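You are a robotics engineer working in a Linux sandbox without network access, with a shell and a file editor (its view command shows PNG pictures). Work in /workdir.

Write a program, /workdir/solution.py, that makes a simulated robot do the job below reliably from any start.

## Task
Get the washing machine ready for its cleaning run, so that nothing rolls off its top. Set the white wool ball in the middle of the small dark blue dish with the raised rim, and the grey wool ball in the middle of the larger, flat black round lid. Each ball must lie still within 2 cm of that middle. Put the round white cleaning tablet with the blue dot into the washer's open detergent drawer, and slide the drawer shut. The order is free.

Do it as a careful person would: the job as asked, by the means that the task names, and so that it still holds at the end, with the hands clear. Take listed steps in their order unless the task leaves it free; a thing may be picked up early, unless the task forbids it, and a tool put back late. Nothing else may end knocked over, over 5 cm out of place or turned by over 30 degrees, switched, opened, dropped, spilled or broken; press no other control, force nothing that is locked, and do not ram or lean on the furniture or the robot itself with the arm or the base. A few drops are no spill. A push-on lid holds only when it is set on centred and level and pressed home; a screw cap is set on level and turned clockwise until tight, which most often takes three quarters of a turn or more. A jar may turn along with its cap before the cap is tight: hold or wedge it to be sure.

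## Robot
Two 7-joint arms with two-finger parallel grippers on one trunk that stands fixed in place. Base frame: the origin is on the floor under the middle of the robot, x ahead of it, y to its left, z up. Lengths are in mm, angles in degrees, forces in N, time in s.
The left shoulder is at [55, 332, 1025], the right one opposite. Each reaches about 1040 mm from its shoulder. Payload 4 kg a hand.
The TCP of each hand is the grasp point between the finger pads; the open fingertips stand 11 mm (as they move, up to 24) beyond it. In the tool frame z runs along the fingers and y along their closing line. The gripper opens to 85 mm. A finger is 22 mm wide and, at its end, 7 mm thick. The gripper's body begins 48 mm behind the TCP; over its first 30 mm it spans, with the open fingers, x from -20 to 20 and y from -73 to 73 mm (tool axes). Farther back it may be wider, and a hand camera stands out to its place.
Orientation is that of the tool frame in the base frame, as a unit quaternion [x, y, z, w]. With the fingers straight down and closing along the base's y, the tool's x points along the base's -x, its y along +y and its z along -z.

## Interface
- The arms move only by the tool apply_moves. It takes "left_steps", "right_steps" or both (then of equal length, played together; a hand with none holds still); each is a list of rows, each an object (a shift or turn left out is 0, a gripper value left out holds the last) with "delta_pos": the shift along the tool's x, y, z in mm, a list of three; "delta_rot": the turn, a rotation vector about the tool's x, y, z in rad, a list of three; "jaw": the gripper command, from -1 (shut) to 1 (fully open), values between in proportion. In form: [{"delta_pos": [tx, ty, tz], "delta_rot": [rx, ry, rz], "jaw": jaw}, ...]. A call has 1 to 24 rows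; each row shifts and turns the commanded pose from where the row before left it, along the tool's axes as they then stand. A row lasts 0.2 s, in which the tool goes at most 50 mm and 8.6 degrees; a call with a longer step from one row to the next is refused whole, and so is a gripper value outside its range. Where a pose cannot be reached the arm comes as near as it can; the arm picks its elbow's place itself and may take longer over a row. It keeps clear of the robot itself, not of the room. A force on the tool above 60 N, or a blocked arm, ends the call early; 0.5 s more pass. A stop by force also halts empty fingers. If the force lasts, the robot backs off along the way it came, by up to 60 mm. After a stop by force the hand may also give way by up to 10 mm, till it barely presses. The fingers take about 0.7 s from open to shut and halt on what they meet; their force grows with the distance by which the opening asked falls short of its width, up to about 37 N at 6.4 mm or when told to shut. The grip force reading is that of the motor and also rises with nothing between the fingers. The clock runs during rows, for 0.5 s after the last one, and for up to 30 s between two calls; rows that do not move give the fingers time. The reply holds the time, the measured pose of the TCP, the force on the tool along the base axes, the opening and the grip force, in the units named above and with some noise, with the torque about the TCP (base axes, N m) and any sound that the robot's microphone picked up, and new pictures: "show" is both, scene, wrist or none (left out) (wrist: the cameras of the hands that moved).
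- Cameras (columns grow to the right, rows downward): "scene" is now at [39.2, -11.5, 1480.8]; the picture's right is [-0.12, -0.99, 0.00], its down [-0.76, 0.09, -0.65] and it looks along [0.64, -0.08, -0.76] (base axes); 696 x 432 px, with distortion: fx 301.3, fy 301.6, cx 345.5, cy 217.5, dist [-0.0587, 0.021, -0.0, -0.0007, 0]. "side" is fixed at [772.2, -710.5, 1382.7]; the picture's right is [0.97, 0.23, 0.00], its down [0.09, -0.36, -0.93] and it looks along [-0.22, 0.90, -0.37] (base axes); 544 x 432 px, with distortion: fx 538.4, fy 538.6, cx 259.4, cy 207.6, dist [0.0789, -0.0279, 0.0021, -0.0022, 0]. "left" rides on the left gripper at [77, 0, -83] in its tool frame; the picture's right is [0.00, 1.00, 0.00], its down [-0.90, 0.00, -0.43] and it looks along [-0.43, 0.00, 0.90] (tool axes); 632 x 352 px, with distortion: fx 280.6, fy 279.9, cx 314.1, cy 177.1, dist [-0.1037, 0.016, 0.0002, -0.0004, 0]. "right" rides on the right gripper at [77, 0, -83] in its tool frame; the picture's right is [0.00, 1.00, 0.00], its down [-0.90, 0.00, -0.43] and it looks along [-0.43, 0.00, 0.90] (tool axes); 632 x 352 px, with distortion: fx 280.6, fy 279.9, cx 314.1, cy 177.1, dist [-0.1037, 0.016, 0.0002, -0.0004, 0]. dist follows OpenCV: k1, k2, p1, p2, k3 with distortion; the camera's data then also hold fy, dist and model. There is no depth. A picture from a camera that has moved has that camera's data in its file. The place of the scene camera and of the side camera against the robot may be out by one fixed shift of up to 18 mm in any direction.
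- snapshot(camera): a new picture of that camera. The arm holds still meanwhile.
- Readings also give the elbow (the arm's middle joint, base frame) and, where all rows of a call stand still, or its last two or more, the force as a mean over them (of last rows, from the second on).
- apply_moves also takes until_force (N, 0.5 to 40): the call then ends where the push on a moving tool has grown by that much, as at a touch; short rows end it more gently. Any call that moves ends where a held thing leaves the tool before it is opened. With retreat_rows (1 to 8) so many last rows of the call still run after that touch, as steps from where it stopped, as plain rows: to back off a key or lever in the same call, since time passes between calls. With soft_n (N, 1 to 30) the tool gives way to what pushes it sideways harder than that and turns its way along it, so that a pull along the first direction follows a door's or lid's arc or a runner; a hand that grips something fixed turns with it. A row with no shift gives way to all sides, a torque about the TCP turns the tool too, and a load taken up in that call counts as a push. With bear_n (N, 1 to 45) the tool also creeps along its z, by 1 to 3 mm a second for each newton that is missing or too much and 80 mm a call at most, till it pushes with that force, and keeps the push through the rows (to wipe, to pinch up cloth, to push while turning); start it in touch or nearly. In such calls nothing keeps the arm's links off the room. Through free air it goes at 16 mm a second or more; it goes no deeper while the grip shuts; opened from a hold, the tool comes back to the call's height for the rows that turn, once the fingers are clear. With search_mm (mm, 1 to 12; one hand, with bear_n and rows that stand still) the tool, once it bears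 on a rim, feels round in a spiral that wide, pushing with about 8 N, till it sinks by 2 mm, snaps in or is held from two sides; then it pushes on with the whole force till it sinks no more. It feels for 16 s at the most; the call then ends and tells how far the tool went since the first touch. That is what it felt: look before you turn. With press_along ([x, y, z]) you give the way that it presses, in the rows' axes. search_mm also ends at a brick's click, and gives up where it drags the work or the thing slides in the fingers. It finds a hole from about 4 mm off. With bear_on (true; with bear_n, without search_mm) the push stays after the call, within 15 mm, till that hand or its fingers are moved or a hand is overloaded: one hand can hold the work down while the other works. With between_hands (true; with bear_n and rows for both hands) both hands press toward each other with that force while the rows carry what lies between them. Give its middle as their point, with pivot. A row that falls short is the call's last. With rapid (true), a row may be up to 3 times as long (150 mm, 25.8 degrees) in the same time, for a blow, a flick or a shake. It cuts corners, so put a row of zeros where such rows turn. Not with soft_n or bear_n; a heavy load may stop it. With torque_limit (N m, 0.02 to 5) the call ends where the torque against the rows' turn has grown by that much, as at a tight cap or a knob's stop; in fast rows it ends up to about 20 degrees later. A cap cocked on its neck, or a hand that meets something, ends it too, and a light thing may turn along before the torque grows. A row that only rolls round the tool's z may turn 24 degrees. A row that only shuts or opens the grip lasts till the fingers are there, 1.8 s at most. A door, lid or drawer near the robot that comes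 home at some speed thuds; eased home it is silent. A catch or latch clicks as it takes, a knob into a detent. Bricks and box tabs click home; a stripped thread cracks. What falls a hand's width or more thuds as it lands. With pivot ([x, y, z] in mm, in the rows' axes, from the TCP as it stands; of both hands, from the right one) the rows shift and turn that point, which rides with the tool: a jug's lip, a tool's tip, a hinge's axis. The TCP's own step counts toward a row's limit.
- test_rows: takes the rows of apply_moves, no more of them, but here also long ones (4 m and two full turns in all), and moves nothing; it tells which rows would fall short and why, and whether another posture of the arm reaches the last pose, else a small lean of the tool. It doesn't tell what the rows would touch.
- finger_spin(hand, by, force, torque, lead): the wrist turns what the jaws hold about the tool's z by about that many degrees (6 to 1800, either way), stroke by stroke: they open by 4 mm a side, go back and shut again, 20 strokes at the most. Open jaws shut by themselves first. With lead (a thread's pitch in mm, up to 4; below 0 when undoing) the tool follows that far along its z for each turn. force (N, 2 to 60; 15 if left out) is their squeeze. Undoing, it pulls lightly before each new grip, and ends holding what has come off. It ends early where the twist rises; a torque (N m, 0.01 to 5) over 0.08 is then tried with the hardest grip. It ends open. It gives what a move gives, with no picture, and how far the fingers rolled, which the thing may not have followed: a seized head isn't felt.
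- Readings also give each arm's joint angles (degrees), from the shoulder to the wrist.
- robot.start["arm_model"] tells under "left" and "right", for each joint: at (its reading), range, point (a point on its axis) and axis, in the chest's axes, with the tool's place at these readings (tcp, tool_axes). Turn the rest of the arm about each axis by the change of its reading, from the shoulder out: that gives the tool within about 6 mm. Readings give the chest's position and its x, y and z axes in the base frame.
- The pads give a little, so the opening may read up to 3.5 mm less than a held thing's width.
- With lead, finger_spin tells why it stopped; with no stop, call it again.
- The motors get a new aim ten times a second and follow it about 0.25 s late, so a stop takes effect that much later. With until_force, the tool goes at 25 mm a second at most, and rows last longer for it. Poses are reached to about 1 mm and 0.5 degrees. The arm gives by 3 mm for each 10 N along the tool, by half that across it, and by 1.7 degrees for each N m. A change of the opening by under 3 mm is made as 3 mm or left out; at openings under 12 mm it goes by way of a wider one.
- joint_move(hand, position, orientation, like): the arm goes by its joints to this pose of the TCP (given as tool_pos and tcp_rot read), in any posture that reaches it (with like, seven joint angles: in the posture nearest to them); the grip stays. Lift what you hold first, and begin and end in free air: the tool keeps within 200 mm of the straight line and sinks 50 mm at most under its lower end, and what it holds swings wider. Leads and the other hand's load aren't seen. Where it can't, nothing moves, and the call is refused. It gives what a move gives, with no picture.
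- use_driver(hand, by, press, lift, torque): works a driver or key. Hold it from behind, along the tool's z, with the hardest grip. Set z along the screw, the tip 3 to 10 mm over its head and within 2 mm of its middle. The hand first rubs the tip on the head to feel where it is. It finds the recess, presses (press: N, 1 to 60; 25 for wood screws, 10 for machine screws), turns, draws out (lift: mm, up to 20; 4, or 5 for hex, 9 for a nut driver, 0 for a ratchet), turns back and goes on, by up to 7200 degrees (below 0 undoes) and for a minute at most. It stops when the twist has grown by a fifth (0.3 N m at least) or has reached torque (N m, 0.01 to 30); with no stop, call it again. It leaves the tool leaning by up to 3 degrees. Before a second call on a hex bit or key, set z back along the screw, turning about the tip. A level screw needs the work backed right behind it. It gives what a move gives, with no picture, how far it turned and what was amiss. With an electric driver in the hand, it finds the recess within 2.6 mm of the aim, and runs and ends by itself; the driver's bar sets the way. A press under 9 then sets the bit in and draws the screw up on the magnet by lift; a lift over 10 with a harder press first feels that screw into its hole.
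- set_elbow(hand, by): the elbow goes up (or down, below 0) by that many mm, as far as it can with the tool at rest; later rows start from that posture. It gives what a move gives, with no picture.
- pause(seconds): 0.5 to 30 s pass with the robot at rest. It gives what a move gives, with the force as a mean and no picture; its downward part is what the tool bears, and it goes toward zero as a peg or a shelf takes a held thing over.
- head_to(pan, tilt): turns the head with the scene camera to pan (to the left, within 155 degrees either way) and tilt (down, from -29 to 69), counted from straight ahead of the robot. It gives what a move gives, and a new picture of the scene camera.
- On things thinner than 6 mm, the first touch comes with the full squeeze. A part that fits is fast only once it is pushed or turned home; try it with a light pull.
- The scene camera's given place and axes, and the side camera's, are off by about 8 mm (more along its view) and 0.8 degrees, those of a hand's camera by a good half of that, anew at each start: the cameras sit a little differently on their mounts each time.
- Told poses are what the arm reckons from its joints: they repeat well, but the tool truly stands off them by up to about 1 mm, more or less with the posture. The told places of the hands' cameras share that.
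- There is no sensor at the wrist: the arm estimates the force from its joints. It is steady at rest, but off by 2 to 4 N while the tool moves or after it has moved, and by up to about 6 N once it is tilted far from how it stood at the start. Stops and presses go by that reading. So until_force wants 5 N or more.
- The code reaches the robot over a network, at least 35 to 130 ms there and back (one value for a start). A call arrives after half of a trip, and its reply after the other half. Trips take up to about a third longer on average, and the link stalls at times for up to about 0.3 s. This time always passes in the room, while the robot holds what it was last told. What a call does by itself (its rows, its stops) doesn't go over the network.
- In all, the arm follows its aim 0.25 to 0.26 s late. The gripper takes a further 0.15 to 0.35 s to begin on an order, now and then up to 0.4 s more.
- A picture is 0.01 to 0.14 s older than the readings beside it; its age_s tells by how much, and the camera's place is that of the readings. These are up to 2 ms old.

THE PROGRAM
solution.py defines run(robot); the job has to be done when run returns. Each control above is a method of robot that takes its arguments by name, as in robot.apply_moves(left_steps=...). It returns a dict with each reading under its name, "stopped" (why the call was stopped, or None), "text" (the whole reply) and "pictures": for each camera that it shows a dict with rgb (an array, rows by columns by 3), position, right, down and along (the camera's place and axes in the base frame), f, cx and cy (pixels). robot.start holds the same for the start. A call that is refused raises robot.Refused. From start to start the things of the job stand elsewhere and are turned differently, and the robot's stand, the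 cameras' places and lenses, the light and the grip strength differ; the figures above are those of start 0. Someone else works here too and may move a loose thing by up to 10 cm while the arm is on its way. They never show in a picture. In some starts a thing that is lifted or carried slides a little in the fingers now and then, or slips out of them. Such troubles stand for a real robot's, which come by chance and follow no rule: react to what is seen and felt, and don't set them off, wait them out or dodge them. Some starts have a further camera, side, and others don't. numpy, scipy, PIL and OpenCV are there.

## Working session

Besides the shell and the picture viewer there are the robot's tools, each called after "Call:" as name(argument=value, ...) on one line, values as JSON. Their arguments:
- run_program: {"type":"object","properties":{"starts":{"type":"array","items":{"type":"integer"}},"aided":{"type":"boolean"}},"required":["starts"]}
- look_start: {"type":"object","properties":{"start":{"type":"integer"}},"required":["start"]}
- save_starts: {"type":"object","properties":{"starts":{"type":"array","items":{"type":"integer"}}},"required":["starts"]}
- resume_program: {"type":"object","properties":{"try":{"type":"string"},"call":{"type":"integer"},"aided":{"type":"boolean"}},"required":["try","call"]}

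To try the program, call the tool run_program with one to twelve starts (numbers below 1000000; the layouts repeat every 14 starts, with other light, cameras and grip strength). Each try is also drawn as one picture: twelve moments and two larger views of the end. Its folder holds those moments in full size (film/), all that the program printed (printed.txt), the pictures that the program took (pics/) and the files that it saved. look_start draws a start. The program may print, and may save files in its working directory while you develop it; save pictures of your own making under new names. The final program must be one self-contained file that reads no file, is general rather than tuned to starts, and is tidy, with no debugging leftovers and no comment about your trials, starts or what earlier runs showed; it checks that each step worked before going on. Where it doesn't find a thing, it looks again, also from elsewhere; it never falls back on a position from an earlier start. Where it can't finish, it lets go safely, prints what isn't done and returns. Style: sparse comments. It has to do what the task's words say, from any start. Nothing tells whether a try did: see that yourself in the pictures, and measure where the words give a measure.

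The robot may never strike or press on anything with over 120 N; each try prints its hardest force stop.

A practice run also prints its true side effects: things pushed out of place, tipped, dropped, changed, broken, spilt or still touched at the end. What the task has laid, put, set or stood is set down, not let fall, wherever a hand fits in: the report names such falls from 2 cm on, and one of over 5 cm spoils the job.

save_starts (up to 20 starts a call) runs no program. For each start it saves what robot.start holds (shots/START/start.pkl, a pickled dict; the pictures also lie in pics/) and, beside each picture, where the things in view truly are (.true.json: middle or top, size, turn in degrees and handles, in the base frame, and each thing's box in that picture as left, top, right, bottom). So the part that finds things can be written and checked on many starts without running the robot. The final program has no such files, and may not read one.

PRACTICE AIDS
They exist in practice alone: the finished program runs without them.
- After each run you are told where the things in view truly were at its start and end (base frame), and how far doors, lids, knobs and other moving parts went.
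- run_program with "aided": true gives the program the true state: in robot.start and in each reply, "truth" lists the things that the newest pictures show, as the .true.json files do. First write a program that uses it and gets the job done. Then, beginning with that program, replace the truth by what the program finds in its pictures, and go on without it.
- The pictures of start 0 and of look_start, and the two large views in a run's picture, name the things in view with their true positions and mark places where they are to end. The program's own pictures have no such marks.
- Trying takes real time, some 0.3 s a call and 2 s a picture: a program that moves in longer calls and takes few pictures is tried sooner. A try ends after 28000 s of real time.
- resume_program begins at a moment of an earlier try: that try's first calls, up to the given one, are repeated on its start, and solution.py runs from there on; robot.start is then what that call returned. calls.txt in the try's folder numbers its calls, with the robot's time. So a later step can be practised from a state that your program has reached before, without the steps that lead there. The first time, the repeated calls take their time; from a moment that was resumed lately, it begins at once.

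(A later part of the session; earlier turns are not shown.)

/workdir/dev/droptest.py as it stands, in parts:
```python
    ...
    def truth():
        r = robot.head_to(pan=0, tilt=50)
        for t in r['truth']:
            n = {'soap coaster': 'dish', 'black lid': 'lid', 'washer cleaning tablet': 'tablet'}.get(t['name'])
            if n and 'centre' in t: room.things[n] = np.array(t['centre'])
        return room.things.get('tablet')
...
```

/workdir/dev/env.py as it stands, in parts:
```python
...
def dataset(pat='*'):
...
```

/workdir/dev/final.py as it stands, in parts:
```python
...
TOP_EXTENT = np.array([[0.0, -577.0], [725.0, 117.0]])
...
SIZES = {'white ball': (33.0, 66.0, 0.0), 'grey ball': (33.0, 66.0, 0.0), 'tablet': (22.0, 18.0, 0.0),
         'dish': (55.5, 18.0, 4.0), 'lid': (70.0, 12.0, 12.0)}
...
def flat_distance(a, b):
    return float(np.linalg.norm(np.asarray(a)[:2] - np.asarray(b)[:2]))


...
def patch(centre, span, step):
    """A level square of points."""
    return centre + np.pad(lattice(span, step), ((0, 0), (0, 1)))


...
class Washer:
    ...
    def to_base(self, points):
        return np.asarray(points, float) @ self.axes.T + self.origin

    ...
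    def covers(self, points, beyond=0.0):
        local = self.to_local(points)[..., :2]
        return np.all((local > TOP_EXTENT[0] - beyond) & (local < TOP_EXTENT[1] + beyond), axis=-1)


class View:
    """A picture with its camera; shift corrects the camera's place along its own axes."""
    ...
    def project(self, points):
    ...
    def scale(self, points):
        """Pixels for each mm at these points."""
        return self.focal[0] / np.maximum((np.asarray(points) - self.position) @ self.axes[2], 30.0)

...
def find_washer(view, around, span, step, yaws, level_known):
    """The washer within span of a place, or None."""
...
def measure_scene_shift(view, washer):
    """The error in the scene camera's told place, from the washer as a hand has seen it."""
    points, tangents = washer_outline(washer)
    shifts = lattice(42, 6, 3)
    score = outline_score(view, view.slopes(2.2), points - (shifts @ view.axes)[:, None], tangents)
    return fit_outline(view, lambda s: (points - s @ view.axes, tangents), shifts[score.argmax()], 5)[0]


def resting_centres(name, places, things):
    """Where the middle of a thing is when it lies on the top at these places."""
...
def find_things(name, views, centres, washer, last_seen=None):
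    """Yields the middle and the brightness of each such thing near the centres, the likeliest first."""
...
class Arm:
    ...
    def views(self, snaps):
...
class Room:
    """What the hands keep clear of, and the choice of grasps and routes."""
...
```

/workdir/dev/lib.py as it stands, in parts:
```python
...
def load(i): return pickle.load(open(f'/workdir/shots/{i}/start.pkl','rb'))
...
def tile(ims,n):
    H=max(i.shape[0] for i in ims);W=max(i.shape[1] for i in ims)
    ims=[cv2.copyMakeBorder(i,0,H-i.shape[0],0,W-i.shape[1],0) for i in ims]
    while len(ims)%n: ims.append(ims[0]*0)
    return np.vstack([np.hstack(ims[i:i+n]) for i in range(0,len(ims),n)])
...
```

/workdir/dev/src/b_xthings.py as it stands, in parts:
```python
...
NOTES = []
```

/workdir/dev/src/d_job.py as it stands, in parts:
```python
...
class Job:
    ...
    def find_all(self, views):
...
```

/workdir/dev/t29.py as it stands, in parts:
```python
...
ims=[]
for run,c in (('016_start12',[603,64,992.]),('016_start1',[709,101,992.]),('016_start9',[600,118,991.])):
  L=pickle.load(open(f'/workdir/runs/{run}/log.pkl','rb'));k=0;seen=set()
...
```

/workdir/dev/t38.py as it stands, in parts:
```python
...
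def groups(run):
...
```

Call:
run_program(starts=[40,41,42,43,44,45,46,47,48,49,50,51])

```text
start 40: the program ran to its end; ended at 176 s after 99 calls; force stops 0; side effects: none; picture: runs/025_start40/film.png
truly, at the start (base frame, mm): dryer ball middle [789.0, -34.0, 1003.0], turned -174.0 degrees; soap coaster middle [539.0, -66.0, 979.0], turned 133.0 degrees; dryer ball middle [808.0, 113.0, 1003.0], turned -51.0 degrees; black lid middle [597.0, 216.0, 976.0], turned -109.0 degrees; washer cleaning tablet middle [508.0, -215.0, 979.0], turned -25.0 degrees; detergent drawer top [470.0, 177.0, 868.0], turned 0.0 degrees; detergent drawer middle [395.0, 177.0, 894.0], slid to 125.0 (shut 0.0, open 170.0); wash program dial middle [441.0, -57.0, 911.0], turned to 50.0 degrees (shut 0.0, open 200.0); stain spray trigger middle [701.0, -150.0, 1150.0], turned to -0.0 degrees (shut 0.0, open 20.0); washer power button middle [439.0, -217.0, 881.0], slid to -0.0 (shut 0.0, open 4.0); stain spray middle [690.0, -180.0, 1083.0], turned -110.0 degrees; washer start button middle [439.0, -282.0, 881.0], slid to -0.0 (shut 0.0, open 4.0)
truly, at the end (base frame, mm): dryer ball middle [539.0, -66.0, 1007.0], turned 174.0 degrees; soap coaster middle [539.0, -66.0, 979.0], turned 133.0 degrees; dryer ball middle [597.0, 217.0, 1015.0], turned -47.0 degrees; black lid middle [597.0, 216.0, 976.0], turned -109.0 degrees; washer cleaning tablet middle [529.0, 180.0, 876.0], turned 22.0 degrees; detergent drawer middle [520.0, 177.0, 894.0], slid to 0.0 (shut 0.0, open 170.0); washer start button middle [439.0, -282.0, 881.0], slid to -0.0 (shut 0.0, open 4.0)
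truly, parts that move: detergent drawer slides from 0 (shut) to 170 (open) mm: 125 at the start, -0 to 125 on the way, 0 at the end; wash program dial turns from 0 (shut) to 200 (open) degrees: 50 at the start, 50 to 50 on the way, 50 at the end; stain spray trigger turns from 0 (shut) to 20 (open) degrees: -0 at the start, -0 to -0 on the way, -0 at the end; washer power button slides from 0 (shut) to 4 (open) mm: -0 at the start, -0 to -0 on the way, -0 at the end; washer start button slides from 0 (shut) to 4 (open) mm: -0 at the start, -0 to -0 on the way, -0 at the end; washer door turns from 0 (shut) to 125 (open) degrees: 4.5 at the start, 4.5 to 4.5 on the way, 4.5 at the end; washer hot valve turns from 0 (shut) to 90 (open) degrees: 90 at the start, 90 to 90 on the way, 90 at the end; washer cold valve turns from 0 (shut) to 90 (open) degrees: 90 at the start, 90 to 90 on the way, 90 at the end
The washer is ready.

start 41: the program ran to its end; ended at 178 s after 98 calls; force stops 0; side effects: none; picture: runs/025_start41/film.png
truly, at the start (base frame, mm): dryer ball middle [799.0, -30.0, 1003.0], turned -43.0 degrees; soap coaster middle [528.0, -3.0, 979.0], turned 178.0 degrees; dryer ball middle [776.0, 188.0, 1003.0], turned 113.0 degrees; black lid middle [575.0, 166.0, 976.0], turned -166.0 degrees; washer cleaning tablet middle [557.0, -120.0, 979.0], turned -171.0 degrees; detergent drawer top [470.0, 227.0, 868.0], turned 0.0 degrees; detergent drawer middle [395.0, 227.0, 894.0], slid to 125.0 (shut 0.0, open 170.0); wash program dial middle [441.0, -7.0, 911.0], turned to 50.0 degrees (shut 0.0, open 200.0); washer power button middle [439.0, -167.0, 881.0], slid to -0.0 (shut 0.0, open 4.0); stain spray trigger middle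 [701.0, -100.0, 1150.0], turned to -0.0 degrees (shut 0.0, open 20.0); stain spray middle [690.0, -130.0, 1083.0], turned -110.0 degrees; washer start button middle [439.0, -232.0, 881.0], slid to -0.0 (shut 0.0, open 4.0)
truly, at the end (base frame, mm): dryer ball middle [528.0, -2.0, 1007.0], turned -29.0 degrees; soap coaster middle [526.0, -4.0, 979.0], turned 178.0 degrees; dryer ball middle [573.0, 167.0, 1015.0], turned 108.0 degrees; black lid middle [575.0, 168.0, 976.0], turned -166.0 degrees; washer cleaning tablet middle [532.0, 229.0, 876.0], turned -134.0 degrees; detergent drawer middle [520.0, 227.0, 894.0], slid to 0.0 (shut 0.0, open 170.0)
truly, parts that move: detergent drawer slides from 0 (shut) to 170 (open) mm: 125 at the start, -0 to 125 on the way, 0 at the end; wash program dial turns from 0 (shut) to 200 (open) degrees: 50 at the start, 50 to 50 on the way, 50 at the end; washer power button slides from 0 (shut) to 4 (open) mm: -0 at the start, -0 to -0 on the way, -0 at the end; stain spray trigger turns from 0 (shut) to 20 (open) degrees: -0 at the start, -0 to -0 on the way, -0 at the end; washer start button slides from 0 (shut) to 4 (open) mm: -0 at the start, -0 to -0 on the way, -0 at the end; washer door turns from 0 (shut) to 125 (open) degrees: 4.5 at the start, 4.5 to 4.5 on the way, 4.5 at the end; washer hot valve turns from 0 (shut) to 90 (open) degrees: 90 at the start, 90 to 90 on the way, 90 at the end; washer cold valve turns from 0 (shut) to 90 (open) degrees: 90 at the start, 90 to 90 on the way, 90 at the end
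The washer is ready.

start 42: the program ran to its end; ended at 202 s after 117 calls; force stops 0; side effects: none; picture: runs/025_start42/film.png
truly, at the start (base frame, mm): dryer ball middle [829.0, 166.0, 1003.0], turned 116.0 degrees; soap coaster middle [548.0, -26.0, 979.0], turned 173.0 degrees; dryer ball middle [729.0, 246.0, 1003.0], turned -171.0 degrees; black lid middle [562.0, 257.0, 976.0], turned 132.0 degrees; washer cleaning tablet middle [523.0, -276.0, 979.0], turned -6.0 degrees; detergent drawer top [470.0, 227.0, 868.0], turned 0.0 degrees; detergent drawer middle [395.0, 227.0, 894.0], slid to 125.0 (shut 0.0, open 170.0); wash program dial middle [441.0, -7.0, 911.0], turned to 50.0 degrees (shut 0.0, open 200.0); stain spray trigger middle [701.0, -100.0, 1150.0], turned to -0.0 degrees (shut 0.0, open 20.0); washer power button middle [439.0, -167.0, 881.0], slid to -0.0 (shut 0.0, open 4.0); stain spray middle [690.0, -130.0, 1083.0], turned -110.0 degrees; washer start button middle [439.0, -232.0, 881.0], slid to -0.0 (shut 0.0, open 4.0)
truly, at the end (base frame, mm): dryer ball middle [547.0, -24.0, 1007.0], turned 92.0 degrees; soap coaster middle [548.0, -26.0, 979.0], turned 173.0 degrees; dryer ball middle [559.0, 258.0, 1015.0], turned -172.0 degrees; black lid middle [562.0, 257.0, 976.0], turned 132.0 degrees; washer cleaning tablet middle [531.0, 227.0, 876.0], turned 48.0 degrees; detergent drawer middle [520.0, 227.0, 894.0], slid to 0.0 (shut 0.0, open 170.0)
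truly, parts that move: detergent drawer slides from 0 (shut) to 170 (open) mm: 125 at the start, -0 to 125 on the way, 0 at the end; wash program dial turns from 0 (shut) to 200 (open) degrees: 50 at the start, 50 to 50 on the way, 50 at the end; stain spray trigger turns from 0 (shut) to 20 (open) degrees: -0 at the start, -0 to -0 on the way, -0 at the end; washer power button slides from 0 (shut) to 4 (open) mm: -0 at the start, -0 to -0 on the way, -0 at the end; washer start button slides from 0 (shut) to 4 (open) mm: -0 at the start, -0 to -0 on the way, -0 at the end; washer door turns from 0 (shut) to 125 (open) degrees: 4.5 at the start, 4.5 to 4.5 on the way, 4.5 at the end; washer hot valve turns from 0 (shut) to 90 (open) degrees: 90 at the start, 90 to 90 on the way, 90 at the end; washer cold valve turns from 0 (shut) to 90 (open) degrees: 90 at the start, 90 to 90 on the way, 90 at the end
Setback: the grey ball is not in sight
The washer is ready.

start 43: the program ran to its end; ended at 180 s after 100 calls; force stops 0; side effects: none; picture: runs/025_start43/film.png
truly, at the start (base frame, mm): dryer ball middle [907.0, -40.0, 1003.0], turned 89.0 degrees; soap coaster middle [589.0, -39.0, 979.0], turned -56.0 degrees; dryer ball middle [851.0, 219.0, 1003.0], turned -80.0 degrees; black lid middle [663.0, 185.0, 976.0], turned 74.0 degrees; washer cleaning tablet middle [586.0, -332.0, 979.0], turned -83.0 degrees; detergent drawer top [520.0, 177.0, 868.0], turned 0.0 degrees; detergent drawer middle [445.0, 177.0, 894.0], slid to 125.0 (shut 0.0, open 170.0); wash program dial middle [491.0, -57.0, 911.0], turned to 50.0 degrees (shut 0.0, open 200.0); washer power button middle [489.0, -217.0, 881.0], slid to -0.0 (shut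 0.0, open 4.0); washer start button middle [489.0, -282.0, 881.0], slid to -0.0 (shut 0.0, open 4.0); stain spray trigger middle [751.0, -150.0, 1150.0], turned to -0.0 degrees (shut 0.0, open 20.0); stain spray middle [740.0, -180.0, 1083.0], turned -110.0 degrees
truly, at the end (base frame, mm): dryer ball middle [590.0, -39.0, 1007.0], turned 83.0 degrees; soap coaster middle [588.0, -39.0, 979.0], turned -55.0 degrees; dryer ball middle [662.0, 183.0, 1015.0], turned -91.0 degrees; black lid middle [663.0, 184.0, 976.0], turned 75.0 degrees; washer cleaning tablet middle [582.0, 180.0, 876.0], turned -23.0 degrees; detergent drawer middle [570.0, 177.0, 894.0], slid to 0.0 (shut 0.0, open 170.0); washer start button middle [489.0, -282.0, 881.0], slid to -0.0 (shut 0.0, open 4.0)
truly, parts that move: detergent drawer slides from 0 (shut) to 170 (open) mm: 125 at the start, -0 to 125 on the way, 0 at the end; wash program dial turns from 0 (shut) to 200 (open) degrees: 50 at the start, 50 to 50 on the way, 50 at the end; washer power button slides from 0 (shut) to 4 (open) mm: -0 at the start, -0 to -0 on the way, -0 at the end; washer start button slides from 0 (shut) to 4 (open) mm: -0 at the start, -0 to -0 on the way, -0 at the end; stain spray trigger turns from 0 (shut) to 20 (open) degrees: -0 at the start, -0 to -0 on the way, -0 at the end; washer door turns from 0 (shut) to 125 (open) degrees: 4.5 at the start, 4.5 to 4.5 on the way, 4.5 at the end; washer hot valve turns from 0 (shut) to 90 (open) degrees: 90 at the start, 90 to 90 on the way, 90 at the end; washer cold valve turns from 0 (shut) to 90 (open) degrees: 90 at the start, 90 to 90 on the way, 90 at the end
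The washer is ready.

start 44: the program ran to its end; ended at 190 s after 103 calls; force stops 0; side effects: none; picture: runs/025_start44/film.png
truly, at the start (base frame, mm): dryer ball middle [937.0, -27.0, 1003.0], turned -119.0 degrees; soap coaster middle [542.0, -2.0, 979.0], turned 84.0 degrees; dryer ball middle [961.0, 195.0, 1003.0], turned 33.0 degrees; black lid middle [555.0, 235.0, 976.0], turned 1.0 degrees; washer cleaning tablet middle [537.0, -207.0, 979.0], turned 121.0 degrees; detergent drawer top [470.0, 227.0, 868.0], turned 0.0 degrees; detergent drawer middle [395.0, 227.0, 894.0], slid to 125.0 (shut 0.0, open 170.0); wash program dial middle [441.0, -7.0, 911.0], turned to 50.0 degrees (shut 0.0, open 200.0); stain spray trigger middle [701.0, -100.0, 1150.0], turned to -0.0 degrees (shut 0.0, open 20.0); washer power button middle [439.0, -167.0, 881.0], slid to -0.0 (shut 0.0, open 4.0); stain spray middle [690.0, -130.0, 1083.0], turned -110.0 degrees; washer start button middle [439.0, -232.0, 881.0], slid to -0.0 (shut 0.0, open 4.0)
truly, at the end (base frame, mm): dryer ball middle [543.0, -1.0, 1007.0], turned -129.0 degrees; soap coaster middle [542.0, -2.0, 979.0], turned 84.0 degrees; dryer ball middle [557.0, 236.0, 1015.0], turned 36.0 degrees; black lid middle [554.0, 232.0, 976.0], turned 2.0 degrees; washer cleaning tablet middle [528.0, 231.0, 876.0], turned 166.0 degrees; detergent drawer middle [520.0, 227.0, 894.0], slid to 0.0 (shut 0.0, open 170.0)
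truly, parts that move: detergent drawer slides from 0 (shut) to 170 (open) mm: 125 at the start, -0 to 125 on the way, 0 at the end; wash program dial turns from 0 (shut) to 200 (open) degrees: 50 at the start, 50 to 50 on the way, 50 at the end; stain spray trigger turns from 0 (shut) to 20 (open) degrees: -0 at the start, -0 to -0 on the way, -0 at the end; washer power button slides from 0 (shut) to 4 (open) mm: -0 at the start, -0 to -0 on the way, -0 at the end; washer start button slides from 0 (shut) to 4 (open) mm: -0 at the start, -0 to -0 on the way, -0 at the end; washer door turns from 0 (shut) to 125 (open) degrees: 4.5 at the start, 4.5 to 4.5 on the way, 4.5 at the end; washer hot valve turns from 0 (shut) to 90 (open) degrees: 90 at the start, 90 to 90 on the way, 90 at the end; washer cold valve turns from 0 (shut) to 90 (open) degrees: 90 at the start, 90 to 90 on the way, 90 at the end
The washer is ready.

start 45: the program ran to its end; ended at 187 s after 98 calls; force stops 0; side effects: none; picture: runs/025_start45/film.png
truly, at the start (base frame, mm): dryer ball middle [803.0, -101.0, 1003.0], turned -45.0 degrees; soap coaster middle [560.0, -34.0, 979.0], turned 4.0 degrees; dryer ball middle [779.0, 229.0, 1003.0], turned -130.0 degrees; black lid middle [626.0, 199.0, 976.0], turned -175.0 degrees; washer cleaning tablet middle [556.0, -167.0, 979.0], turned -73.0 degrees; detergent drawer top [470.0, 177.0, 868.0], turned 0.0 degrees; detergent drawer middle [395.0, 177.0, 894.0], slid to 125.0 (shut 0.0, open 170.0); wash program dial middle [441.0, -57.0, 911.0], turned to 50.0 degrees (shut 0.0, open 200.0); washer start button middle [439.0, -282.0, 881.0], slid to -0.0 (shut 0.0, open 4.0)
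truly, at the end (base frame, mm): dryer ball middle [556.0, -34.0, 1007.0], turned -19.0 degrees; soap coaster middle [560.0, -32.0, 979.0], turned 3.0 degrees; dryer ball middle [624.0, 199.0, 1015.0], turned -155.0 degrees; black lid middle [626.0, 196.0, 976.0], turned -175.0 degrees; washer cleaning tablet middle [533.0, 179.0, 876.0], turned -32.0 degrees; detergent drawer middle [520.0, 177.0, 894.0], slid to 0.0 (shut 0.0, open 170.0); washer start button middle [439.0, -282.0, 881.0], slid to -0.0 (shut 0.0, open 4.0)
truly, parts that move: detergent drawer slides from 0 (shut) to 170 (open) mm: 125 at the start, -0 to 125 on the way, 0 at the end; wash program dial turns from 0 (shut) to 200 (open) degrees: 50 at the start, 50 to 50 on the way, 50 at the end; washer start button slides from 0 (shut) to 4 (open) mm: -0 at the start, -0 to -0 on the way, -0 at the end; stain spray trigger turns from 0 (shut) to 20 (open) degrees: -0 at the start, -0 to -0 on the way, -0 at the end; washer power button slides from 0 (shut) to 4 (open) mm: -0 at the start, -0 to -0 on the way, -0 at the end; washer door turns from 0 (shut) to 125 (open) degrees: 4.5 at the start, 4.5 to 4.5 on the way, 4.5 at the end; washer hot valve turns from 0 (shut) to 90 (open) degrees: 90 at the start, 90 to 90 on the way, 90 at the end; washer cold valve turns from 0 (shut) to 90 (open) degrees: 90 at the start, 90 to 90 on the way, 90 at the end
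The washer is ready.

start 46: the program ran to its end; ended at 199 s after 103 calls; force stops 0; side effects: none; picture: runs/025_start46/film.png
truly, at the start (base frame, mm): dryer ball middle [892.0, -153.0, 1003.0], turned 80.0 degrees; soap coaster middle [520.0, -77.0, 979.0], turned -169.0 degrees; dryer ball middle [813.0, 120.0, 1003.0], turned -78.0 degrees; black lid middle [557.0, 217.0, 976.0], turned -75.0 degrees; washer cleaning tablet middle [543.0, -344.0, 979.0], turned -150.0 degrees; detergent drawer top [470.0, 177.0, 868.0], turned 0.0 degrees; detergent drawer middle [395.0, 177.0, 894.0], slid to 125.0 (shut 0.0, open 170.0); wash program dial middle [441.0, -57.0, 911.0], turned to 50.0 degrees (shut 0.0, open 200.0); stain spray trigger middle [701.0, -150.0, 1150.0], turned to -0.0 degrees (shut 0.0, open 20.0); washer power button middle [439.0, -217.0, 881.0], slid to -0.0 (shut 0.0, open 4.0); stain spray middle [690.0, -180.0, 1083.0], turned -110.0 degrees; washer start button middle [439.0, -282.0, 881.0], slid to -0.0 (shut 0.0, open 4.0)
truly, at the end (base frame, mm): dryer ball middle [523.0, -75.0, 1007.0], turned 136.0 degrees; soap coaster middle [520.0, -77.0, 979.0], turned -169.0 degrees; dryer ball middle [557.0, 218.0, 1015.0], turned -75.0 degrees; black lid middle [557.0, 217.0, 976.0], turned -74.0 degrees; washer cleaning tablet middle [530.0, 175.0, 876.0], turned -88.0 degrees; detergent drawer middle [520.0, 177.0, 894.0], slid to 0.0 (shut 0.0, open 170.0); washer start button middle [439.0, -282.0, 881.0], slid to -0.0 (shut 0.0, open 4.0)
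truly, parts that move: detergent drawer slides from 0 (shut) to 170 (open) mm: 125 at the start, -0 to 125 on the way, 0 at the end; wash program dial turns from 0 (shut) to 200 (open) degrees: 50 at the start, 50 to 50 on the way, 50 at the end; stain spray trigger turns from 0 (shut) to 20 (open) degrees: -0 at the start, -0 to -0 on the way, -0 at the end; washer power button slides from 0 (shut) to 4 (open) mm: -0 at the start, -0 to -0 on the way, -0 at the end; washer start button slides from 0 (shut) to 4 (open) mm: -0 at the start, -0 to -0 on the way, -0 at the end; washer door turns from 0 (shut) to 125 (open) degrees: 4.5 at the start, 4.5 to 4.5 on the way, 4.5 at the end; washer hot valve turns from 0 (shut) to 90 (open) degrees: 90 at the start, 90 to 90 on the way, 90 at the end; washer cold valve turns from 0 (shut) to 90 (open) degrees: 90 at the start, 90 to 90 on the way, 90 at the end
The washer is ready.

start 47: the program ran to its end; ended at 182 s after 100 calls; force stops 0; side effects: none; picture: runs/025_start47/film.png
truly, at the start (base frame, mm): dryer ball middle [959.0, -5.0, 1003.0], turned -90.0 degrees; soap coaster middle [578.0, -68.0, 979.0], turned 2.0 degrees; dryer ball middle [790.0, 238.0, 1003.0], turned 165.0 degrees; black lid middle [615.0, 178.0, 976.0], turned -160.0 degrees; washer cleaning tablet middle [594.0, -351.0, 979.0], turned -85.0 degrees; detergent drawer top [520.0, 177.0, 868.0], turned 0.0 degrees; detergent drawer middle [445.0, 177.0, 894.0], slid to 125.0 (shut 0.0, open 170.0); wash program dial middle [491.0, -57.0, 911.0], turned to 50.0 degrees (shut 0.0, open 200.0); washer power button middle [489.0, -217.0, 881.0], slid to -0.0 (shut 0.0, open 4.0); washer start button middle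 [489.0, -282.0, 881.0], slid to -0.0 (shut 0.0, open 4.0); stain spray middle [740.0, -180.0, 1083.0], turned -110.0 degrees
truly, at the end (base frame, mm): dryer ball middle [580.0, -70.0, 1007.0], turned -103.0 degrees; soap coaster middle [578.0, -68.0, 979.0], turned 2.0 degrees; dryer ball middle [613.0, 180.0, 1015.0], turned 127.0 degrees; black lid middle [615.0, 178.0, 976.0], turned -160.0 degrees; washer cleaning tablet middle [582.0, 180.0, 876.0], turned -23.0 degrees; detergent drawer middle [570.0, 177.0, 894.0], slid to 0.0 (shut 0.0, open 170.0); washer start button middle [489.0, -282.0, 881.0], slid to -0.0 (shut 0.0, open 4.0)
truly, parts that move: detergent drawer slides from 0 (shut) to 170 (open) mm: 125 at the start, -0 to 125 on the way, 0 at the end; wash program dial turns from 0 (shut) to 200 (open) degrees: 50 at the start, 50 to 50 on the way, 50 at the end; washer power button slides from 0 (shut) to 4 (open) mm: -0 at the start, -0 to -0 on the way, -0 at the end; washer start button slides from 0 (shut) to 4 (open) mm: -0 at the start, -0 to -0 on the way, -0 at the end; stain spray trigger turns from 0 (shut) to 20 (open) degrees: -0 at the start, -0 to -0 on the way, -0 at the end; washer door turns from 0 (shut) to 125 (open) degrees: 4.5 at the start, 4.5 to 4.5 on the way, 4.5 at the end; washer hot valve turns from 0 (shut) to 90 (open) degrees: 90 at the start, 90 to 90 on the way, 90 at the end; washer cold valve turns from 0 (shut) to 90 (open) degrees: 90 at the start, 90 to 90 on the way, 90 at the end
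The washer is ready.

start 48: the program ran to its end; ended at 235 s after 134 calls; force stops 0; side effects: none; picture: runs/025_start48/film.png
truly, at the start (base frame, mm): dryer ball middle [867.0, 171.0, 1003.0], turned -86.0 degrees; soap coaster middle [579.0, -1.0, 979.0], turned 101.0 degrees; dryer ball middle [802.0, 282.0, 1003.0], turned -115.0 degrees; black lid middle [610.0, 259.0, 976.0], turned 112.0 degrees; washer cleaning tablet middle [609.0, -293.0, 979.0], turned -65.0 degrees; detergent drawer top [520.0, 227.0, 868.0], turned 0.0 degrees; detergent drawer middle [445.0, 227.0, 894.0], slid to 125.0 (shut 0.0, open 170.0); wash program dial middle [491.0, -7.0, 911.0], turned to 50.0 degrees (shut 0.0, open 200.0); stain spray trigger middle [751.0, -100.0, 1150.0], turned to -0.0 degrees (shut 0.0, open 20.0); stain spray middle [740.0, -130.0, 1083.0], turned -110.0 degrees; washer power button middle [489.0, -167.0, 881.0], slid to -0.0 (shut 0.0, open 4.0); washer start button middle [489.0, -232.0, 881.0], slid to -0.0 (shut 0.0, open 4.0); white pressing cloth middle [786.0, -252.0, 995.0], its own corners [[755.0, -411.0, 937.0], [852.0, -261.0, 970.0], [865.0, -106.0, 971.0], [644.0, -184.0, 971.0]], 51% lying open
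truly, at the end (base frame, mm): dryer ball middle [573.0, 1.0, 1007.0], turned -108.0 degrees; soap coaster middle [579.0, 0.0, 979.0], turned 101.0 degrees; dryer ball middle [604.0, 259.0, 1015.0], turned -129.0 degrees; black lid middle [610.0, 262.0, 976.0], turned 112.0 degrees; washer cleaning tablet middle [577.0, 227.0, 876.0], turned 129.0 degrees; detergent drawer middle [570.0, 227.0, 894.0], slid to -0.0 (shut 0.0, open 170.0)
truly, parts that move: detergent drawer slides from 0 (shut) to 170 (open) mm: 125 at the start, -0 to 125 on the way, -0 at the end; wash program dial turns from 0 (shut) to 200 (open) degrees: 50 at the start, 50 to 50 on the way, 50 at the end; stain spray trigger turns from 0 (shut) to 20 (open) degrees: -0 at the start, -0 to -0 on the way, -0 at the end; washer power button slides from 0 (shut) to 4 (open) mm: -0 at the start, -0 to -0 on the way, -0 at the end; washer start button slides from 0 (shut) to 4 (open) mm: -0 at the start, -0 to -0 on the way, -0 at the end; washer door turns from 0 (shut) to 125 (open) degrees: 4.5 at the start, 4.5 to 4.5 on the way, 4.5 at the end; washer hot valve turns from 0 (shut) to 90 (open) degrees: 90 at the start, 90 to 90 on the way, 90 at the end; washer cold valve turns from 0 (shut) to 90 (open) degrees: 90 at the start, 90 to 90 on the way, 90 at the end
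Setback: the right arm was stopped: stopped in row 5 (right hand): the held thing left the tool; the commanded pose is now the measured one
The washer is ready.

start 49: the program ran to its end; ended at 182 s after 101 calls; force stops 0; side effects: none; picture: runs/025_start49/film.png
truly, at the start (base frame, mm): dryer ball middle [924.0, -170.0, 1003.0], turned -77.0 degrees; soap coaster middle [800.0, -30.0, 979.0], turned -114.0 degrees; dryer ball middle [797.0, 141.0, 1003.0], turned -98.0 degrees; black lid middle [539.0, 185.0, 976.0], turned -3.0 degrees; washer cleaning tablet middle [565.0, -62.0, 979.0], turned -42.0 degrees; detergent drawer top [470.0, 177.0, 868.0], turned 0.0 degrees; detergent drawer middle [395.0, 177.0, 894.0], slid to 125.0 (shut 0.0, open 170.0); wash program dial middle [441.0, -57.0, 911.0], turned to 50.0 degrees (shut 0.0, open 200.0); washer power button middle [439.0, -217.0, 881.0], slid to -0.0 (shut 0.0, open 4.0); stain spray trigger middle [701.0, -150.0, 1150.0], turned to -0.0 degrees (shut 0.0, open 20.0); stain spray middle [690.0, -180.0, 1083.0], turned -110.0 degrees; washer start button middle [439.0, -282.0, 881.0], slid to -0.0 (shut 0.0, open 4.0)
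truly, at the end (base frame, mm): dryer ball middle [802.0, -30.0, 1007.0], turned -54.0 degrees; soap coaster middle [800.0, -30.0, 979.0], turned -114.0 degrees; dryer ball middle [537.0, 187.0, 1015.0], turned -99.0 degrees; black lid middle [537.0, 181.0, 976.0], turned -3.0 degrees; washer cleaning tablet middle [540.0, 177.0, 876.0], turned -10.0 degrees; detergent drawer middle [520.0, 177.0, 894.0], slid to 0.0 (shut 0.0, open 170.0); washer start button middle [439.0, -282.0, 881.0], slid to -0.0 (shut 0.0, open 4.0)
truly, parts that move: detergent drawer slides from 0 (shut) to 170 (open) mm: 125 at the start, -0 to 125 on the way, 0 at the end; wash program dial turns from 0 (shut) to 200 (open) degrees: 50 at the start, 50 to 50 on the way, 50 at the end; washer power button slides from 0 (shut) to 4 (open) mm: -0 at the start, -0 to -0 on the way, -0 at the end; stain spray trigger turns from 0 (shut) to 20 (open) degrees: -0 at the start, -0 to -0 on the way, -0 at the end; washer start button slides from 0 (shut) to 4 (open) mm: -0 at the start, -0 to -0 on the way, -0 at the end; washer door turns from 0 (shut) to 125 (open) degrees: 4.5 at the start, 4.5 to 4.5 on the way, 4.5 at the end; washer hot valve turns from 0 (shut) to 90 (open) degrees: 90 at the start, 90 to 90 on the way, 90 at the end; washer cold valve turns from 0 (shut) to 90 (open) degrees: 90 at the start, 90 to 90 on the way, 90 at the end
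The washer is ready.

start 50: the program ran to its end; ended at 244 s after 140 calls; force stops 0; side effects: none; picture: runs/025_start50/film.png
truly, at the start (base frame, mm): dryer ball middle [861.0, -34.0, 1003.0], turned 146.0 degrees; soap coaster middle [713.0, -45.0, 979.0], turned -1.0 degrees; dryer ball middle [778.0, 254.0, 1003.0], turned 92.0 degrees; black lid middle [618.0, 165.0, 976.0], turned -108.0 degrees; washer cleaning tablet middle [596.0, -317.0, 979.0], turned 66.0 degrees; detergent drawer top [520.0, 177.0, 868.0], turned 0.0 degrees; detergent drawer middle [445.0, 177.0, 894.0], slid to 125.0 (shut 0.0, open 170.0); wash program dial middle [491.0, -57.0, 911.0], turned to 50.0 degrees (shut 0.0, open 200.0); washer power button middle [489.0, -217.0, 881.0], slid to -0.0 (shut 0.0, open 4.0); washer start button middle [489.0, -282.0, 881.0], slid to -0.0 (shut 0.0, open 4.0); stain spray trigger middle [751.0, -150.0, 1150.0], turned to -0.0 degrees (shut 0.0, open 20.0); stain spray middle [740.0, -180.0, 1083.0], turned -110.0 degrees
truly, at the end (base frame, mm): dryer ball middle [710.0, -43.0, 1007.0], turned 141.0 degrees; soap coaster middle [713.0, -45.0, 979.0], turned 0.0 degrees; dryer ball middle [617.0, 166.0, 1015.0], turned 42.0 degrees; black lid middle [618.0, 165.0, 976.0], turned -108.0 degrees; washer cleaning tablet middle [582.0, 181.0, 876.0], turned 126.0 degrees; detergent drawer middle [570.0, 177.0, 894.0], slid to 0.0 (shut 0.0, open 170.0); washer start button middle [489.0, -282.0, 881.0], slid to -0.0 (shut 0.0, open 4.0)
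truly, parts that move: detergent drawer slides from 0 (shut) to 170 (open) mm: 125 at the start, -0 to 125 on the way, 0 at the end; wash program dial turns from 0 (shut) to 200 (open) degrees: 50 at the start, 50 to 50 on the way, 50 at the end; washer power button slides from 0 (shut) to 4 (open) mm: -0 at the start, -0 to -0 on the way, -0 at the end; washer start button slides from 0 (shut) to 4 (open) mm: -0 at the start, -0 to -0 on the way, -0 at the end; stain spray trigger turns from 0 (shut) to 20 (open) degrees: -0 at the start, -0 to -0 on the way, -0 at the end; washer door turns from 0 (shut) to 125 (open) degrees: 4.5 at the start, 4.5 to 4.5 on the way, 4.5 at the end; washer hot valve turns from 0 (shut) to 90 (open) degrees: 90 at the start, 90 to 90 on the way, 90 at the end; washer cold valve turns from 0 (shut) to 90 (open) degrees: 90 at the start, 90 to 90 on the way, 90 at the end
Setback: the grey ball is not in sight
Setback: the grey ball is not in sight
The washer is ready.

start 51: the program ran to its end; ended at 177 s after 99 calls; force stops 0; side effects: none; picture: runs/025_start51/film.png
truly, at the start (base frame, mm): dryer ball middle [858.0, 135.0, 1003.0], turned 150.0 degrees; soap coaster middle [547.0, -28.0, 979.0], turned 173.0 degrees; dryer ball middle [783.0, 259.0, 1003.0], turned -135.0 degrees; black lid middle [578.0, 212.0, 976.0], turned 145.0 degrees; washer cleaning tablet middle [545.0, -212.0, 979.0], turned -109.0 degrees; detergent drawer top [470.0, 227.0, 868.0], turned 0.0 degrees; detergent drawer middle [395.0, 227.0, 894.0], slid to 125.0 (shut 0.0, open 170.0); wash program dial middle [441.0, -7.0, 911.0], turned to 50.0 degrees (shut 0.0, open 200.0); washer power button middle [439.0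, -167.0, 881.0], slid to -0.0 (shut 0.0, open 4.0); stain spray trigger middle [701.0, -100.0, 1150.0], turned to -0.0 degrees (shut 0.0, open 20.0); washer start button middle [439.0, -232.0, 881.0], slid to -0.0 (shut 0.0, open 4.0); stain spray middle [690.0, -130.0, 1083.0], turned -110.0 degrees; white pressing cloth middle [736.0, -252.0, 995.0], its own corners [[705.0, -411.0, 937.0], [802.0, -261.0, 970.0], [815.0, -106.0, 971.0], [594.0, -184.0, 971.0]], 51% lying open
truly, at the end (base frame, mm): dryer ball middle [543.0, -29.0, 1007.0], turned 126.0 degrees; soap coaster middle [546.0, -29.0, 979.0], turned 173.0 degrees; dryer ball middle [576.0, 211.0, 1015.0], turned -143.0 degrees; black lid middle [578.0, 214.0, 976.0], turned 145.0 degrees; washer cleaning tablet middle [535.0, 228.0, 876.0], turned -62.0 degrees; detergent drawer middle [520.0, 227.0, 894.0], slid to 0.0 (shut 0.0, open 170.0)
truly, parts that move: detergent drawer slides from 0 (shut) to 170 (open) mm: 125 at the start, -0 to 125 on the way, 0 at the end; wash program dial turns from 0 (shut) to 200 (open) degrees: 50 at the start, 50 to 50 on the way, 50 at the end; washer power button slides from 0 (shut) to 4 (open) mm: -0 at the start, -0 to -0 on the way, -0 at the end; stain spray trigger turns from 0 (shut) to 20 (open) degrees: -0 at the start, -0 to -0 on the way, -0 at the end; washer start button slides from 0 (shut) to 4 (open) mm: -0 at the start, -0 to -0 on the way, -0 at the end; washer door turns from 0 (shut) to 125 (open) degrees: 4.5 at the start, 4.5 to 4.5 on the way, 4.5 at the end; washer hot valve turns from 0 (shut) to 90 (open) degrees: 90 at the start, 90 to 90 on the way, 90 at the end; washer cold valve turns from 0 (shut) to 90 (open) degrees: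 90 at the start, 90 to 90 on the way, 90 at the end
The washer is ready.
```

```bash
cd /workdir/runs; ls 025_start50 025_start50/pics | head -80 | tr '\n' ' '; cat 025_start50/pics/$(ls 025_start50/pics | grep json | sed -n 8p); sed -n 1,40p ../dev/lib.py
```

```text
025_start50: calls.txt film film.png pics printed.txt solution.py  025_start50/pics: 000_left.json 000_left.png 000_right.json 000_right.png 000_scene.json 000_scene.png 000_side.json 000_side.png 007_scene.json 007_scene.png 010_left.json 010_left.png 012_left.json 012_left.png 014_left.json 014_left.png 016_left.json 016_left.png 020_left.json 020_left.png 026_right.json 026_right.png 029_right.json 029_right.png 047_right.json 047_right.png 067_left.json 067_left.png 076_scene.json 076_scene.png 078_left.json 078_left.png 080_left.json 080_left.png 083_left.json 083_left.png 085_left.json 085_left.png 087_left.json 087_left.png 097_scene.json 097_scene.png 099_left.json 099_left.png 101_left.json 101_left.png 103_left.json 103_left.png 106_left.json 106_left.png 110_right.json 110_right.png 113_right.json 113_right.png 117_left.json 117_left.png 119_left.json 119_left.png 126_left.json 126_left.png 128_left.json 128_left.png 137_left.json 137_left.png 140_left.json 140_left.png 142_left.json 142_left.png 149_left.json 149_left.png 151_left.json {"position": [625.9, -11.9, 1399.9], "right": [-0.2632, -0.9647, -0.002], "down": [-0.7953, 0.2181, -0.5656], "along": [0.5462, -0.1473, -0.8246], "f": 280.6, "cx": 314.1, "cy": 177.1, "fy": 279.9, "dist": [-0.1037, 0.016, 0.0002, -0.0004, 0], "model": "radial", "age_s": 0.036}import pickle,json,glob,numpy as np,cv2
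from scipy.spatial.transform import Rotation as Rot
def load(i): return pickle.load(open(f'/workdir/shots/{i}/start.pkl','rb'))
def truth(i):
    out={}
    for f in glob.glob(f'/workdir/shots/{i}/pics/*.true.json'):
        for t in json.load(open(f))['things']:
            t.pop('box',None); out[json.dumps(t)]=t
    return list(out.values())
def woff(i):
    t=[t for t in truth(i) if t['name']=='wash program dial'][0]
    return np.array(t['centre'])-[441,-7,911]
def KD(p): return np.array([[p['f'],0,p['cx']],[0,p.get('fy',p['f']),p['cy']],[0,0,1.]]),np.array(p.get('dist',np.zeros(5)),float)
def RC(p): return np.array([p['right'],p['down'],p['along']],float)
def proj(p,X):
    X=np.asarray(X,float).reshape(-1,3); K,D=KD(p)
    Y=(X-p['position'])@RC(p).T
    return cv2.projectPoints(Y,np.zeros(3),np.zeros(3),K,D)[0].reshape(-1,2)
def ray(p,uv):
    K,D=KD(p); uv=np.asarray(uv,float).reshape(-1,1,2)
    n=cv2.undistortPointsIter(uv,K,D,None,None,(3,50,1e-9)).reshape(-1,2)
    d=np.c_[n,np.ones(len(n))]@RC(p)
    return d/np.linalg.norm(d,axis=1)[:,None]
def onz(p,uv,z):
    d=ray(p,uv); return p['position']+d*((z-p['position'][2])/d[:,2])[:,None]
def tri(obs):
    A=np.zeros((3,3));b=np.zeros(3);L=[]
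    for p,uv,off in obs:
        d=ray(p,uv)[0];o=np.array(p['position'])-off;M=np.eye(3)-np.outer(d,d);A+=M;b+=M@o;L.append((M,o))
    X=np.linalg.solve(A,b)
    return X.round(1),[round(float(np.linalg.norm(M@(X-o))),1) for M,o in L]
def crop(im,x0,y0,x1,y1,s,grid=20):
    c=cv2.resize(im[y0:y1,x0:x1],None,fx=s,fy=s,interpolation=cv2.INTER_CUBIC)
    for x in range((x0//grid+1)*grid,x1,grid):
        X=int((x-x0+.5)*s);cv2.line(c,(X,0),(X,8),(0,255,0),1);cv2.putText(c,str(x),(X-12,20),0,.38,(0,255,0),1)
    for y in range((y0//grid+1)*grid,y1,grid):
        Y=int((y-y0+.5)*s);cv2.line(c,(0,Y),(8,Y),(0,255,0),1);cv2.putText(c,str(y),(10,Y+4),0,.38,(0,255,0),1)
    return c
def tile(ims,n):
    H=max(i.shape[0] for i in ims);W=max(i.shape[1] for i in ims)
```

```bash
cd /workdir/dev; cat > pics.py <<'P'
from env import *
import json,os
def load_pics(run):
    out=[]
    for f in sorted(glob.glob(f'/workdir/runs/{run}/pics/*.png')):
        n,cam=os.path.basename(f)[:-4].split('_')[:2]
        if n=='000' or not os.path.exists(f[:-4]+'.json'): continue
        p=json.load(open(f[:-4]+'.json'));p['rgb']=cv2.imread(f)[...,::-1].copy()
        T=None
        if cam!='scene':
            C=np.array([p['right'],p['down'],p['along']]);K=np.array([[0,1,0],[-.9026,0,-.4305],[-.4305,0,.9026]])
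            R=C.T@K;T=(np.array(p['position'])-R@[77,0,-83],R)
        out.append(dict(n=int(n),cam=cam,pic=p,tool=T))
    return out
def survey_of(run):
    L=load_pics(run);s=int(run.split('start')[1])
    job=Job(types.SimpleNamespace(start=lib.load(s%14)))
    scene=View(L[0]['pic']);rough=find_washer(scene,(540,200,0),260,10,range(-12,13,4),False)
    tops=job.left.views([(e['pic'],*e['tool']) for e in L[1:5]]);front=job.left.views([(L[5]['pic'],*L[5]['tool'])])[0]
    w=find_washer(front,rough.origin,48,4,rough.yaw+np.array([-2,0,2]),True)
    job.scene_shift=measure_scene_shift(scene,w);scene.position+=job.scene_shift@scene.axes
    job.room=Room(w);return job,[scene,front,*tops],L
def start_truth(s):
    T=lib.truth(s%14);b=sorted([t['centre'] for t in T if t['name']=='dryer ball'],key=lambda c:c[1])
    g=lambda n:np.array([t['centre'] for t in T if t['name']==n][0])
    return {'white ball':np.array(b[0]),'grey ball':np.array(b[-1]),'dish':g('soap coaster'),'lid':g('black lid'),'tablet':g('washer cleaning tablet')}
P
cat > t40.py <<'P'
from pics import *
import sys
np.set_printoptions(suppress=True)
ims=[]
for run in sys.argv[1:]:
    job,V,L=survey_of(run);NOTES.clear();job.find_all(V);T=start_truth(int(run.split('start')[1]))
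    print(run,T['white ball'],T['grey ball'],job.left.camera_shift)
    k=0
    for n in NOTES:
        if n[1]=='white ball':
            k+=n[0]=='try'
            if k<5: print('  ',n[0],*[np.round(x,2) for x in n[2:]])
    for v in V:
      for c in (T['grey ball'],):
        u=v.project(c);r=max(90*v.scale(c),25);M=np.array([[120/r,0,120-u[0]*120/r],[0,120/r,120-u[1]*120/r]])
        ims.append(cv2.warpAffine(v.rgb[...,::-1].astype(np.uint8),M,(240,240)))
cv2.imwrite('m0.png',tile(ims,6))
P
python t40.py 025_start50 025_start42
```

```text
025_start50 [ 861.  -34. 1003.] [ 778.  254. 1003.] [ 1.49586004 -0.24200226 -4.59880095]
   try [ 864.67  -29.99 1003.  ] 0.84
   sharp [ 871.67  -34.99 1003.  ] 0.67
   shade 1.42 1.12
   sharp [ 851.67  -42.99 1003.  ] 0.0
   sharp [ 864.07  -29.05 1003.  ] 0.7
   shade 1.44 1.08
   sharp [ 865.34  -27.81 1003.  ] 0.69
   shade 1.47 1.11
   sharp [ 863.27  -28.08 1003.  ] 0.68
   shade 1.46 1.09
   sharp [ 864.97  -28.03 1003.  ] 0.69
   shade 1.48 1.11
   try [ 694.67  -54.99 1007.  ] 0.56
   sharp [ 683.67  -65.99 1007.  ] 0.44
   sharp [ 689.7   -41.92 1007.  ] 0.37
   sharp [ 693.87  -55.8  1007.  ] 0.44
   sharp [ 698.31  -54.92 1007.  ] 0.43
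   sharp [ 706.9   -62.68 1007.  ] 0.43
   sharp [ 706.99  -56.   1007.  ] 0.42
   try [1129.67   65.01 1003.  ] 0.54
   sharp [1116.67   54.01 1003.  ] 0.4
   sharp [1116.67   52.01 1003.  ] 0.0
   sharp [1124.67   64.01 1003.  ] 0.33
   sharp [1140.5    77.82 1003.  ] 0.31
   sharp [1120.67   62.01 1003.  ] 0.32
   sharp [1142.67   74.01 1003.  ] 0.33
   try [ 719.67  -49.99 1007.  ] 0.48
   sharp [ 706.67  -38.99 1007.  ] 0.36
   sharp [ 711.76  -38.56 1007.  ] 0.25
   sharp [ 706.67  -55.4  1007.  ] 0.43
   sharp [ 710.38  -54.35 1007.  ] 0.41
   sharp [ 719.04  -49.25 1007.  ] 0.41
   sharp [ 710.81  -60.23 1007.  ] 0.43
025_start42 [ 829.  166. 1003.] [ 729.  246. 1003.] [-5.74562894  4.41841789  2.87072729]
   try [ 812.26  164.03 1003.  ] 0.68
   sharp [ 817.26  167.03 1003.  ] 0.6
   shade 0.99 1.05
   sharp [ 799.26  151.03 1003.  ] 0.0
   sharp [ 820.69  163.89 1003.  ] 0.6
   shade 1.01 1.05
   sharp [ 821.65  160.83 1003.  ] 0.61
   shade 1.0 1.1
   sharp [ 823.88  161.81 1003.  ] 0.41
   sharp [ 825.49  166.47 1003.  ] 0.51
   shade 1.02 1.06
   try [ 727.26  244.03 1003.  ] 0.58
   sharp [ 730.26  247.03 1003.  ] 0.68
   shade 0.63 1.05
   sharp [ 714.26  231.03 1003.  ] 0.0
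   sharp [ 727.71  245.71 1003.  ] 0.42
   sharp [ 732.16  246.55 1003.  ] 0.43
   sharp [ 714.26  231.03 1003.  ] 0.0
   sharp [ 738.33  233.71 1003.  ] 0.1
   try [ 567.26  -30.97 1007.  ] 0.55
   sharp [ 554.26  -28.07 1007.  ] 0.2
   sharp [ 568.12  -18.09 1007.  ] 0.26
   sharp [ 560.52  -19.95 1007.  ] 0.36
   sharp [ 559.33  -27.74 1007.  ] 0.37
   sharp [ 561.18  -28.96 1007.  ] 0.39
   sharp [ 562.36  -30.08 1007.  ] 0.38
   try [1027.26   89.03 1003.  ] 0.49
   sharp [1014.26   96.03 1003.  ] 0.35
   sharp [1014.26   76.03 1003.  ] 0.0
   sharp [1027.44  100.52 1003.  ] 0.39
   sharp [1019.82   94.58 1003.  ] 0.39
   sharp [1036.2    93.98 1003.  ] 0.4
   sharp [1034.24   90.02 1003.  ] 0.38
```

View /workdir/dev/m0.png

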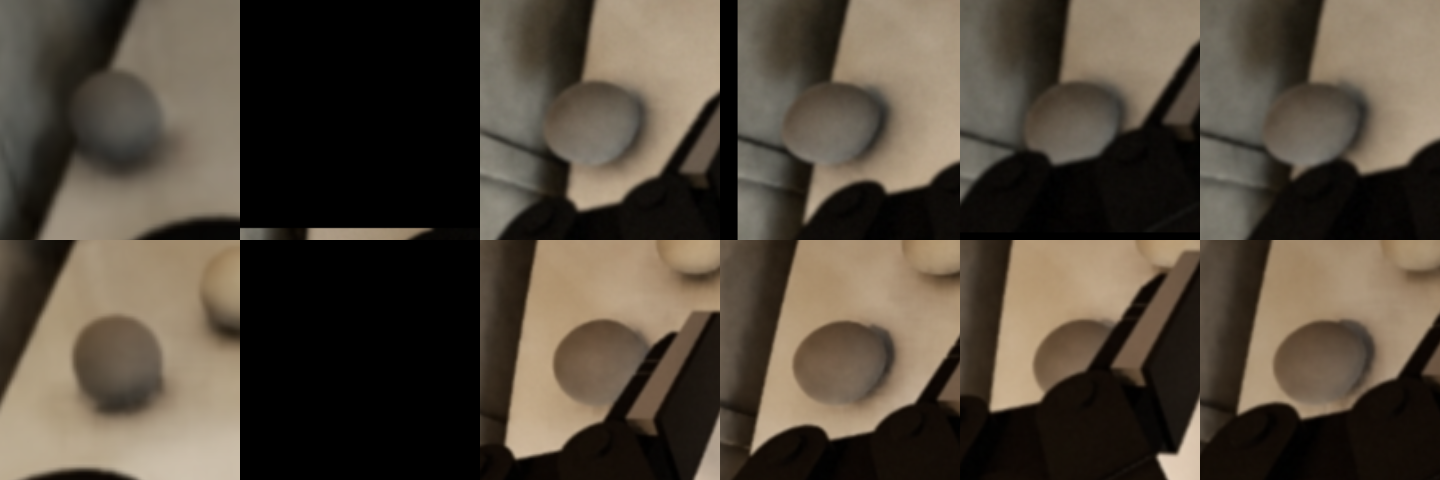

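```bash
cd /workdir/dev; cat > t41.py <<'P'
from pics import *
from t38 import groups
import sys
job=Job(types.SimpleNamespace(start=lib.load(0)))
for run in ('018_start6','016_start12','016_start1','016_start9','016_start4','015_start12','015_start2','015_start3','015_start6'):
    G,w=groups(run);D=list(dataset(run))
    if len(G)<3: continue
    V=G[2][0]+G[1][0][2:]
    job.room=room=Room(w);job.done={'tablet'};job.find_all(V);A=start_truth(int(run.split('start')[1]))
    out=[round(flat_distance(room.things[n],A[n])) if n in room.things else None for n in SIZES]
    P=patch(w.to_base((*TOP_EXTENT.mean(0),0)),370,5);P=P[w.covers(P)]
    print(run,len(V),out,{n:len(list(find_things(n,V,resting_centres(n,P,room.things),w))) for n in ('white ball','dish','lid','tablet')},flush=True)
P
python t41.py; python - <<'P'
from pics import *
job,V,L=survey_of('025_start42');w=job.room.washer
ims=[]
for v in V[2:4]:
    im=v.rgb[...,::-1].astype(np.uint8).copy();im[v.open<1]=im[v.open<1]//2+[0,0,60];ims.append(im)
job,V,L=survey_of('025_start50')
for v in V[2:4]:
    im=v.rgb[...,::-1].astype(np.uint8).copy();im[v.open<1]=im[v.open<1]//2+[0,0,60];ims.append(im)
cv2.imwrite('m0.png',tile(ims,2))
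P
```

```text
018_start6 11 [2, 3, None, 2, 0] {'white ball': 2, 'dish': 2, 'lid': 2, 'tablet': 1}
016_start12 11 [1, 1, None, 1, 3] {'white ball': 2, 'dish': 2, 'lid': 2, 'tablet': 1}
016_start1 11 [2, 4, None, 0, 1] {'white ball': 2, 'dish': 2, 'lid': 2, 'tablet': 1}
016_start9 11 [1, 2, None, 1, 1] {'white ball': 2, 'dish': 2, 'lid': 2, 'tablet': 1}
016_start4 11 [3, 1, None, 1, 1] {'white ball': 2, 'dish': 1, 'lid': 2, 'tablet': 1}
015_start12 11 [1, 1, None, 1, 3] {'white ball': 2, 'dish': 2, 'lid': 2, 'tablet': 1}
015_start2 11 [None, 11, None, 1, 1] {'white ball': 3, 'dish': 2, 'lid': 2, 'tablet': 1}
015_start3 11 [2, 3, None, 1, 2] {'white ball': 2, 'dish': 3, 'lid': 1, 'tablet': 0}
```

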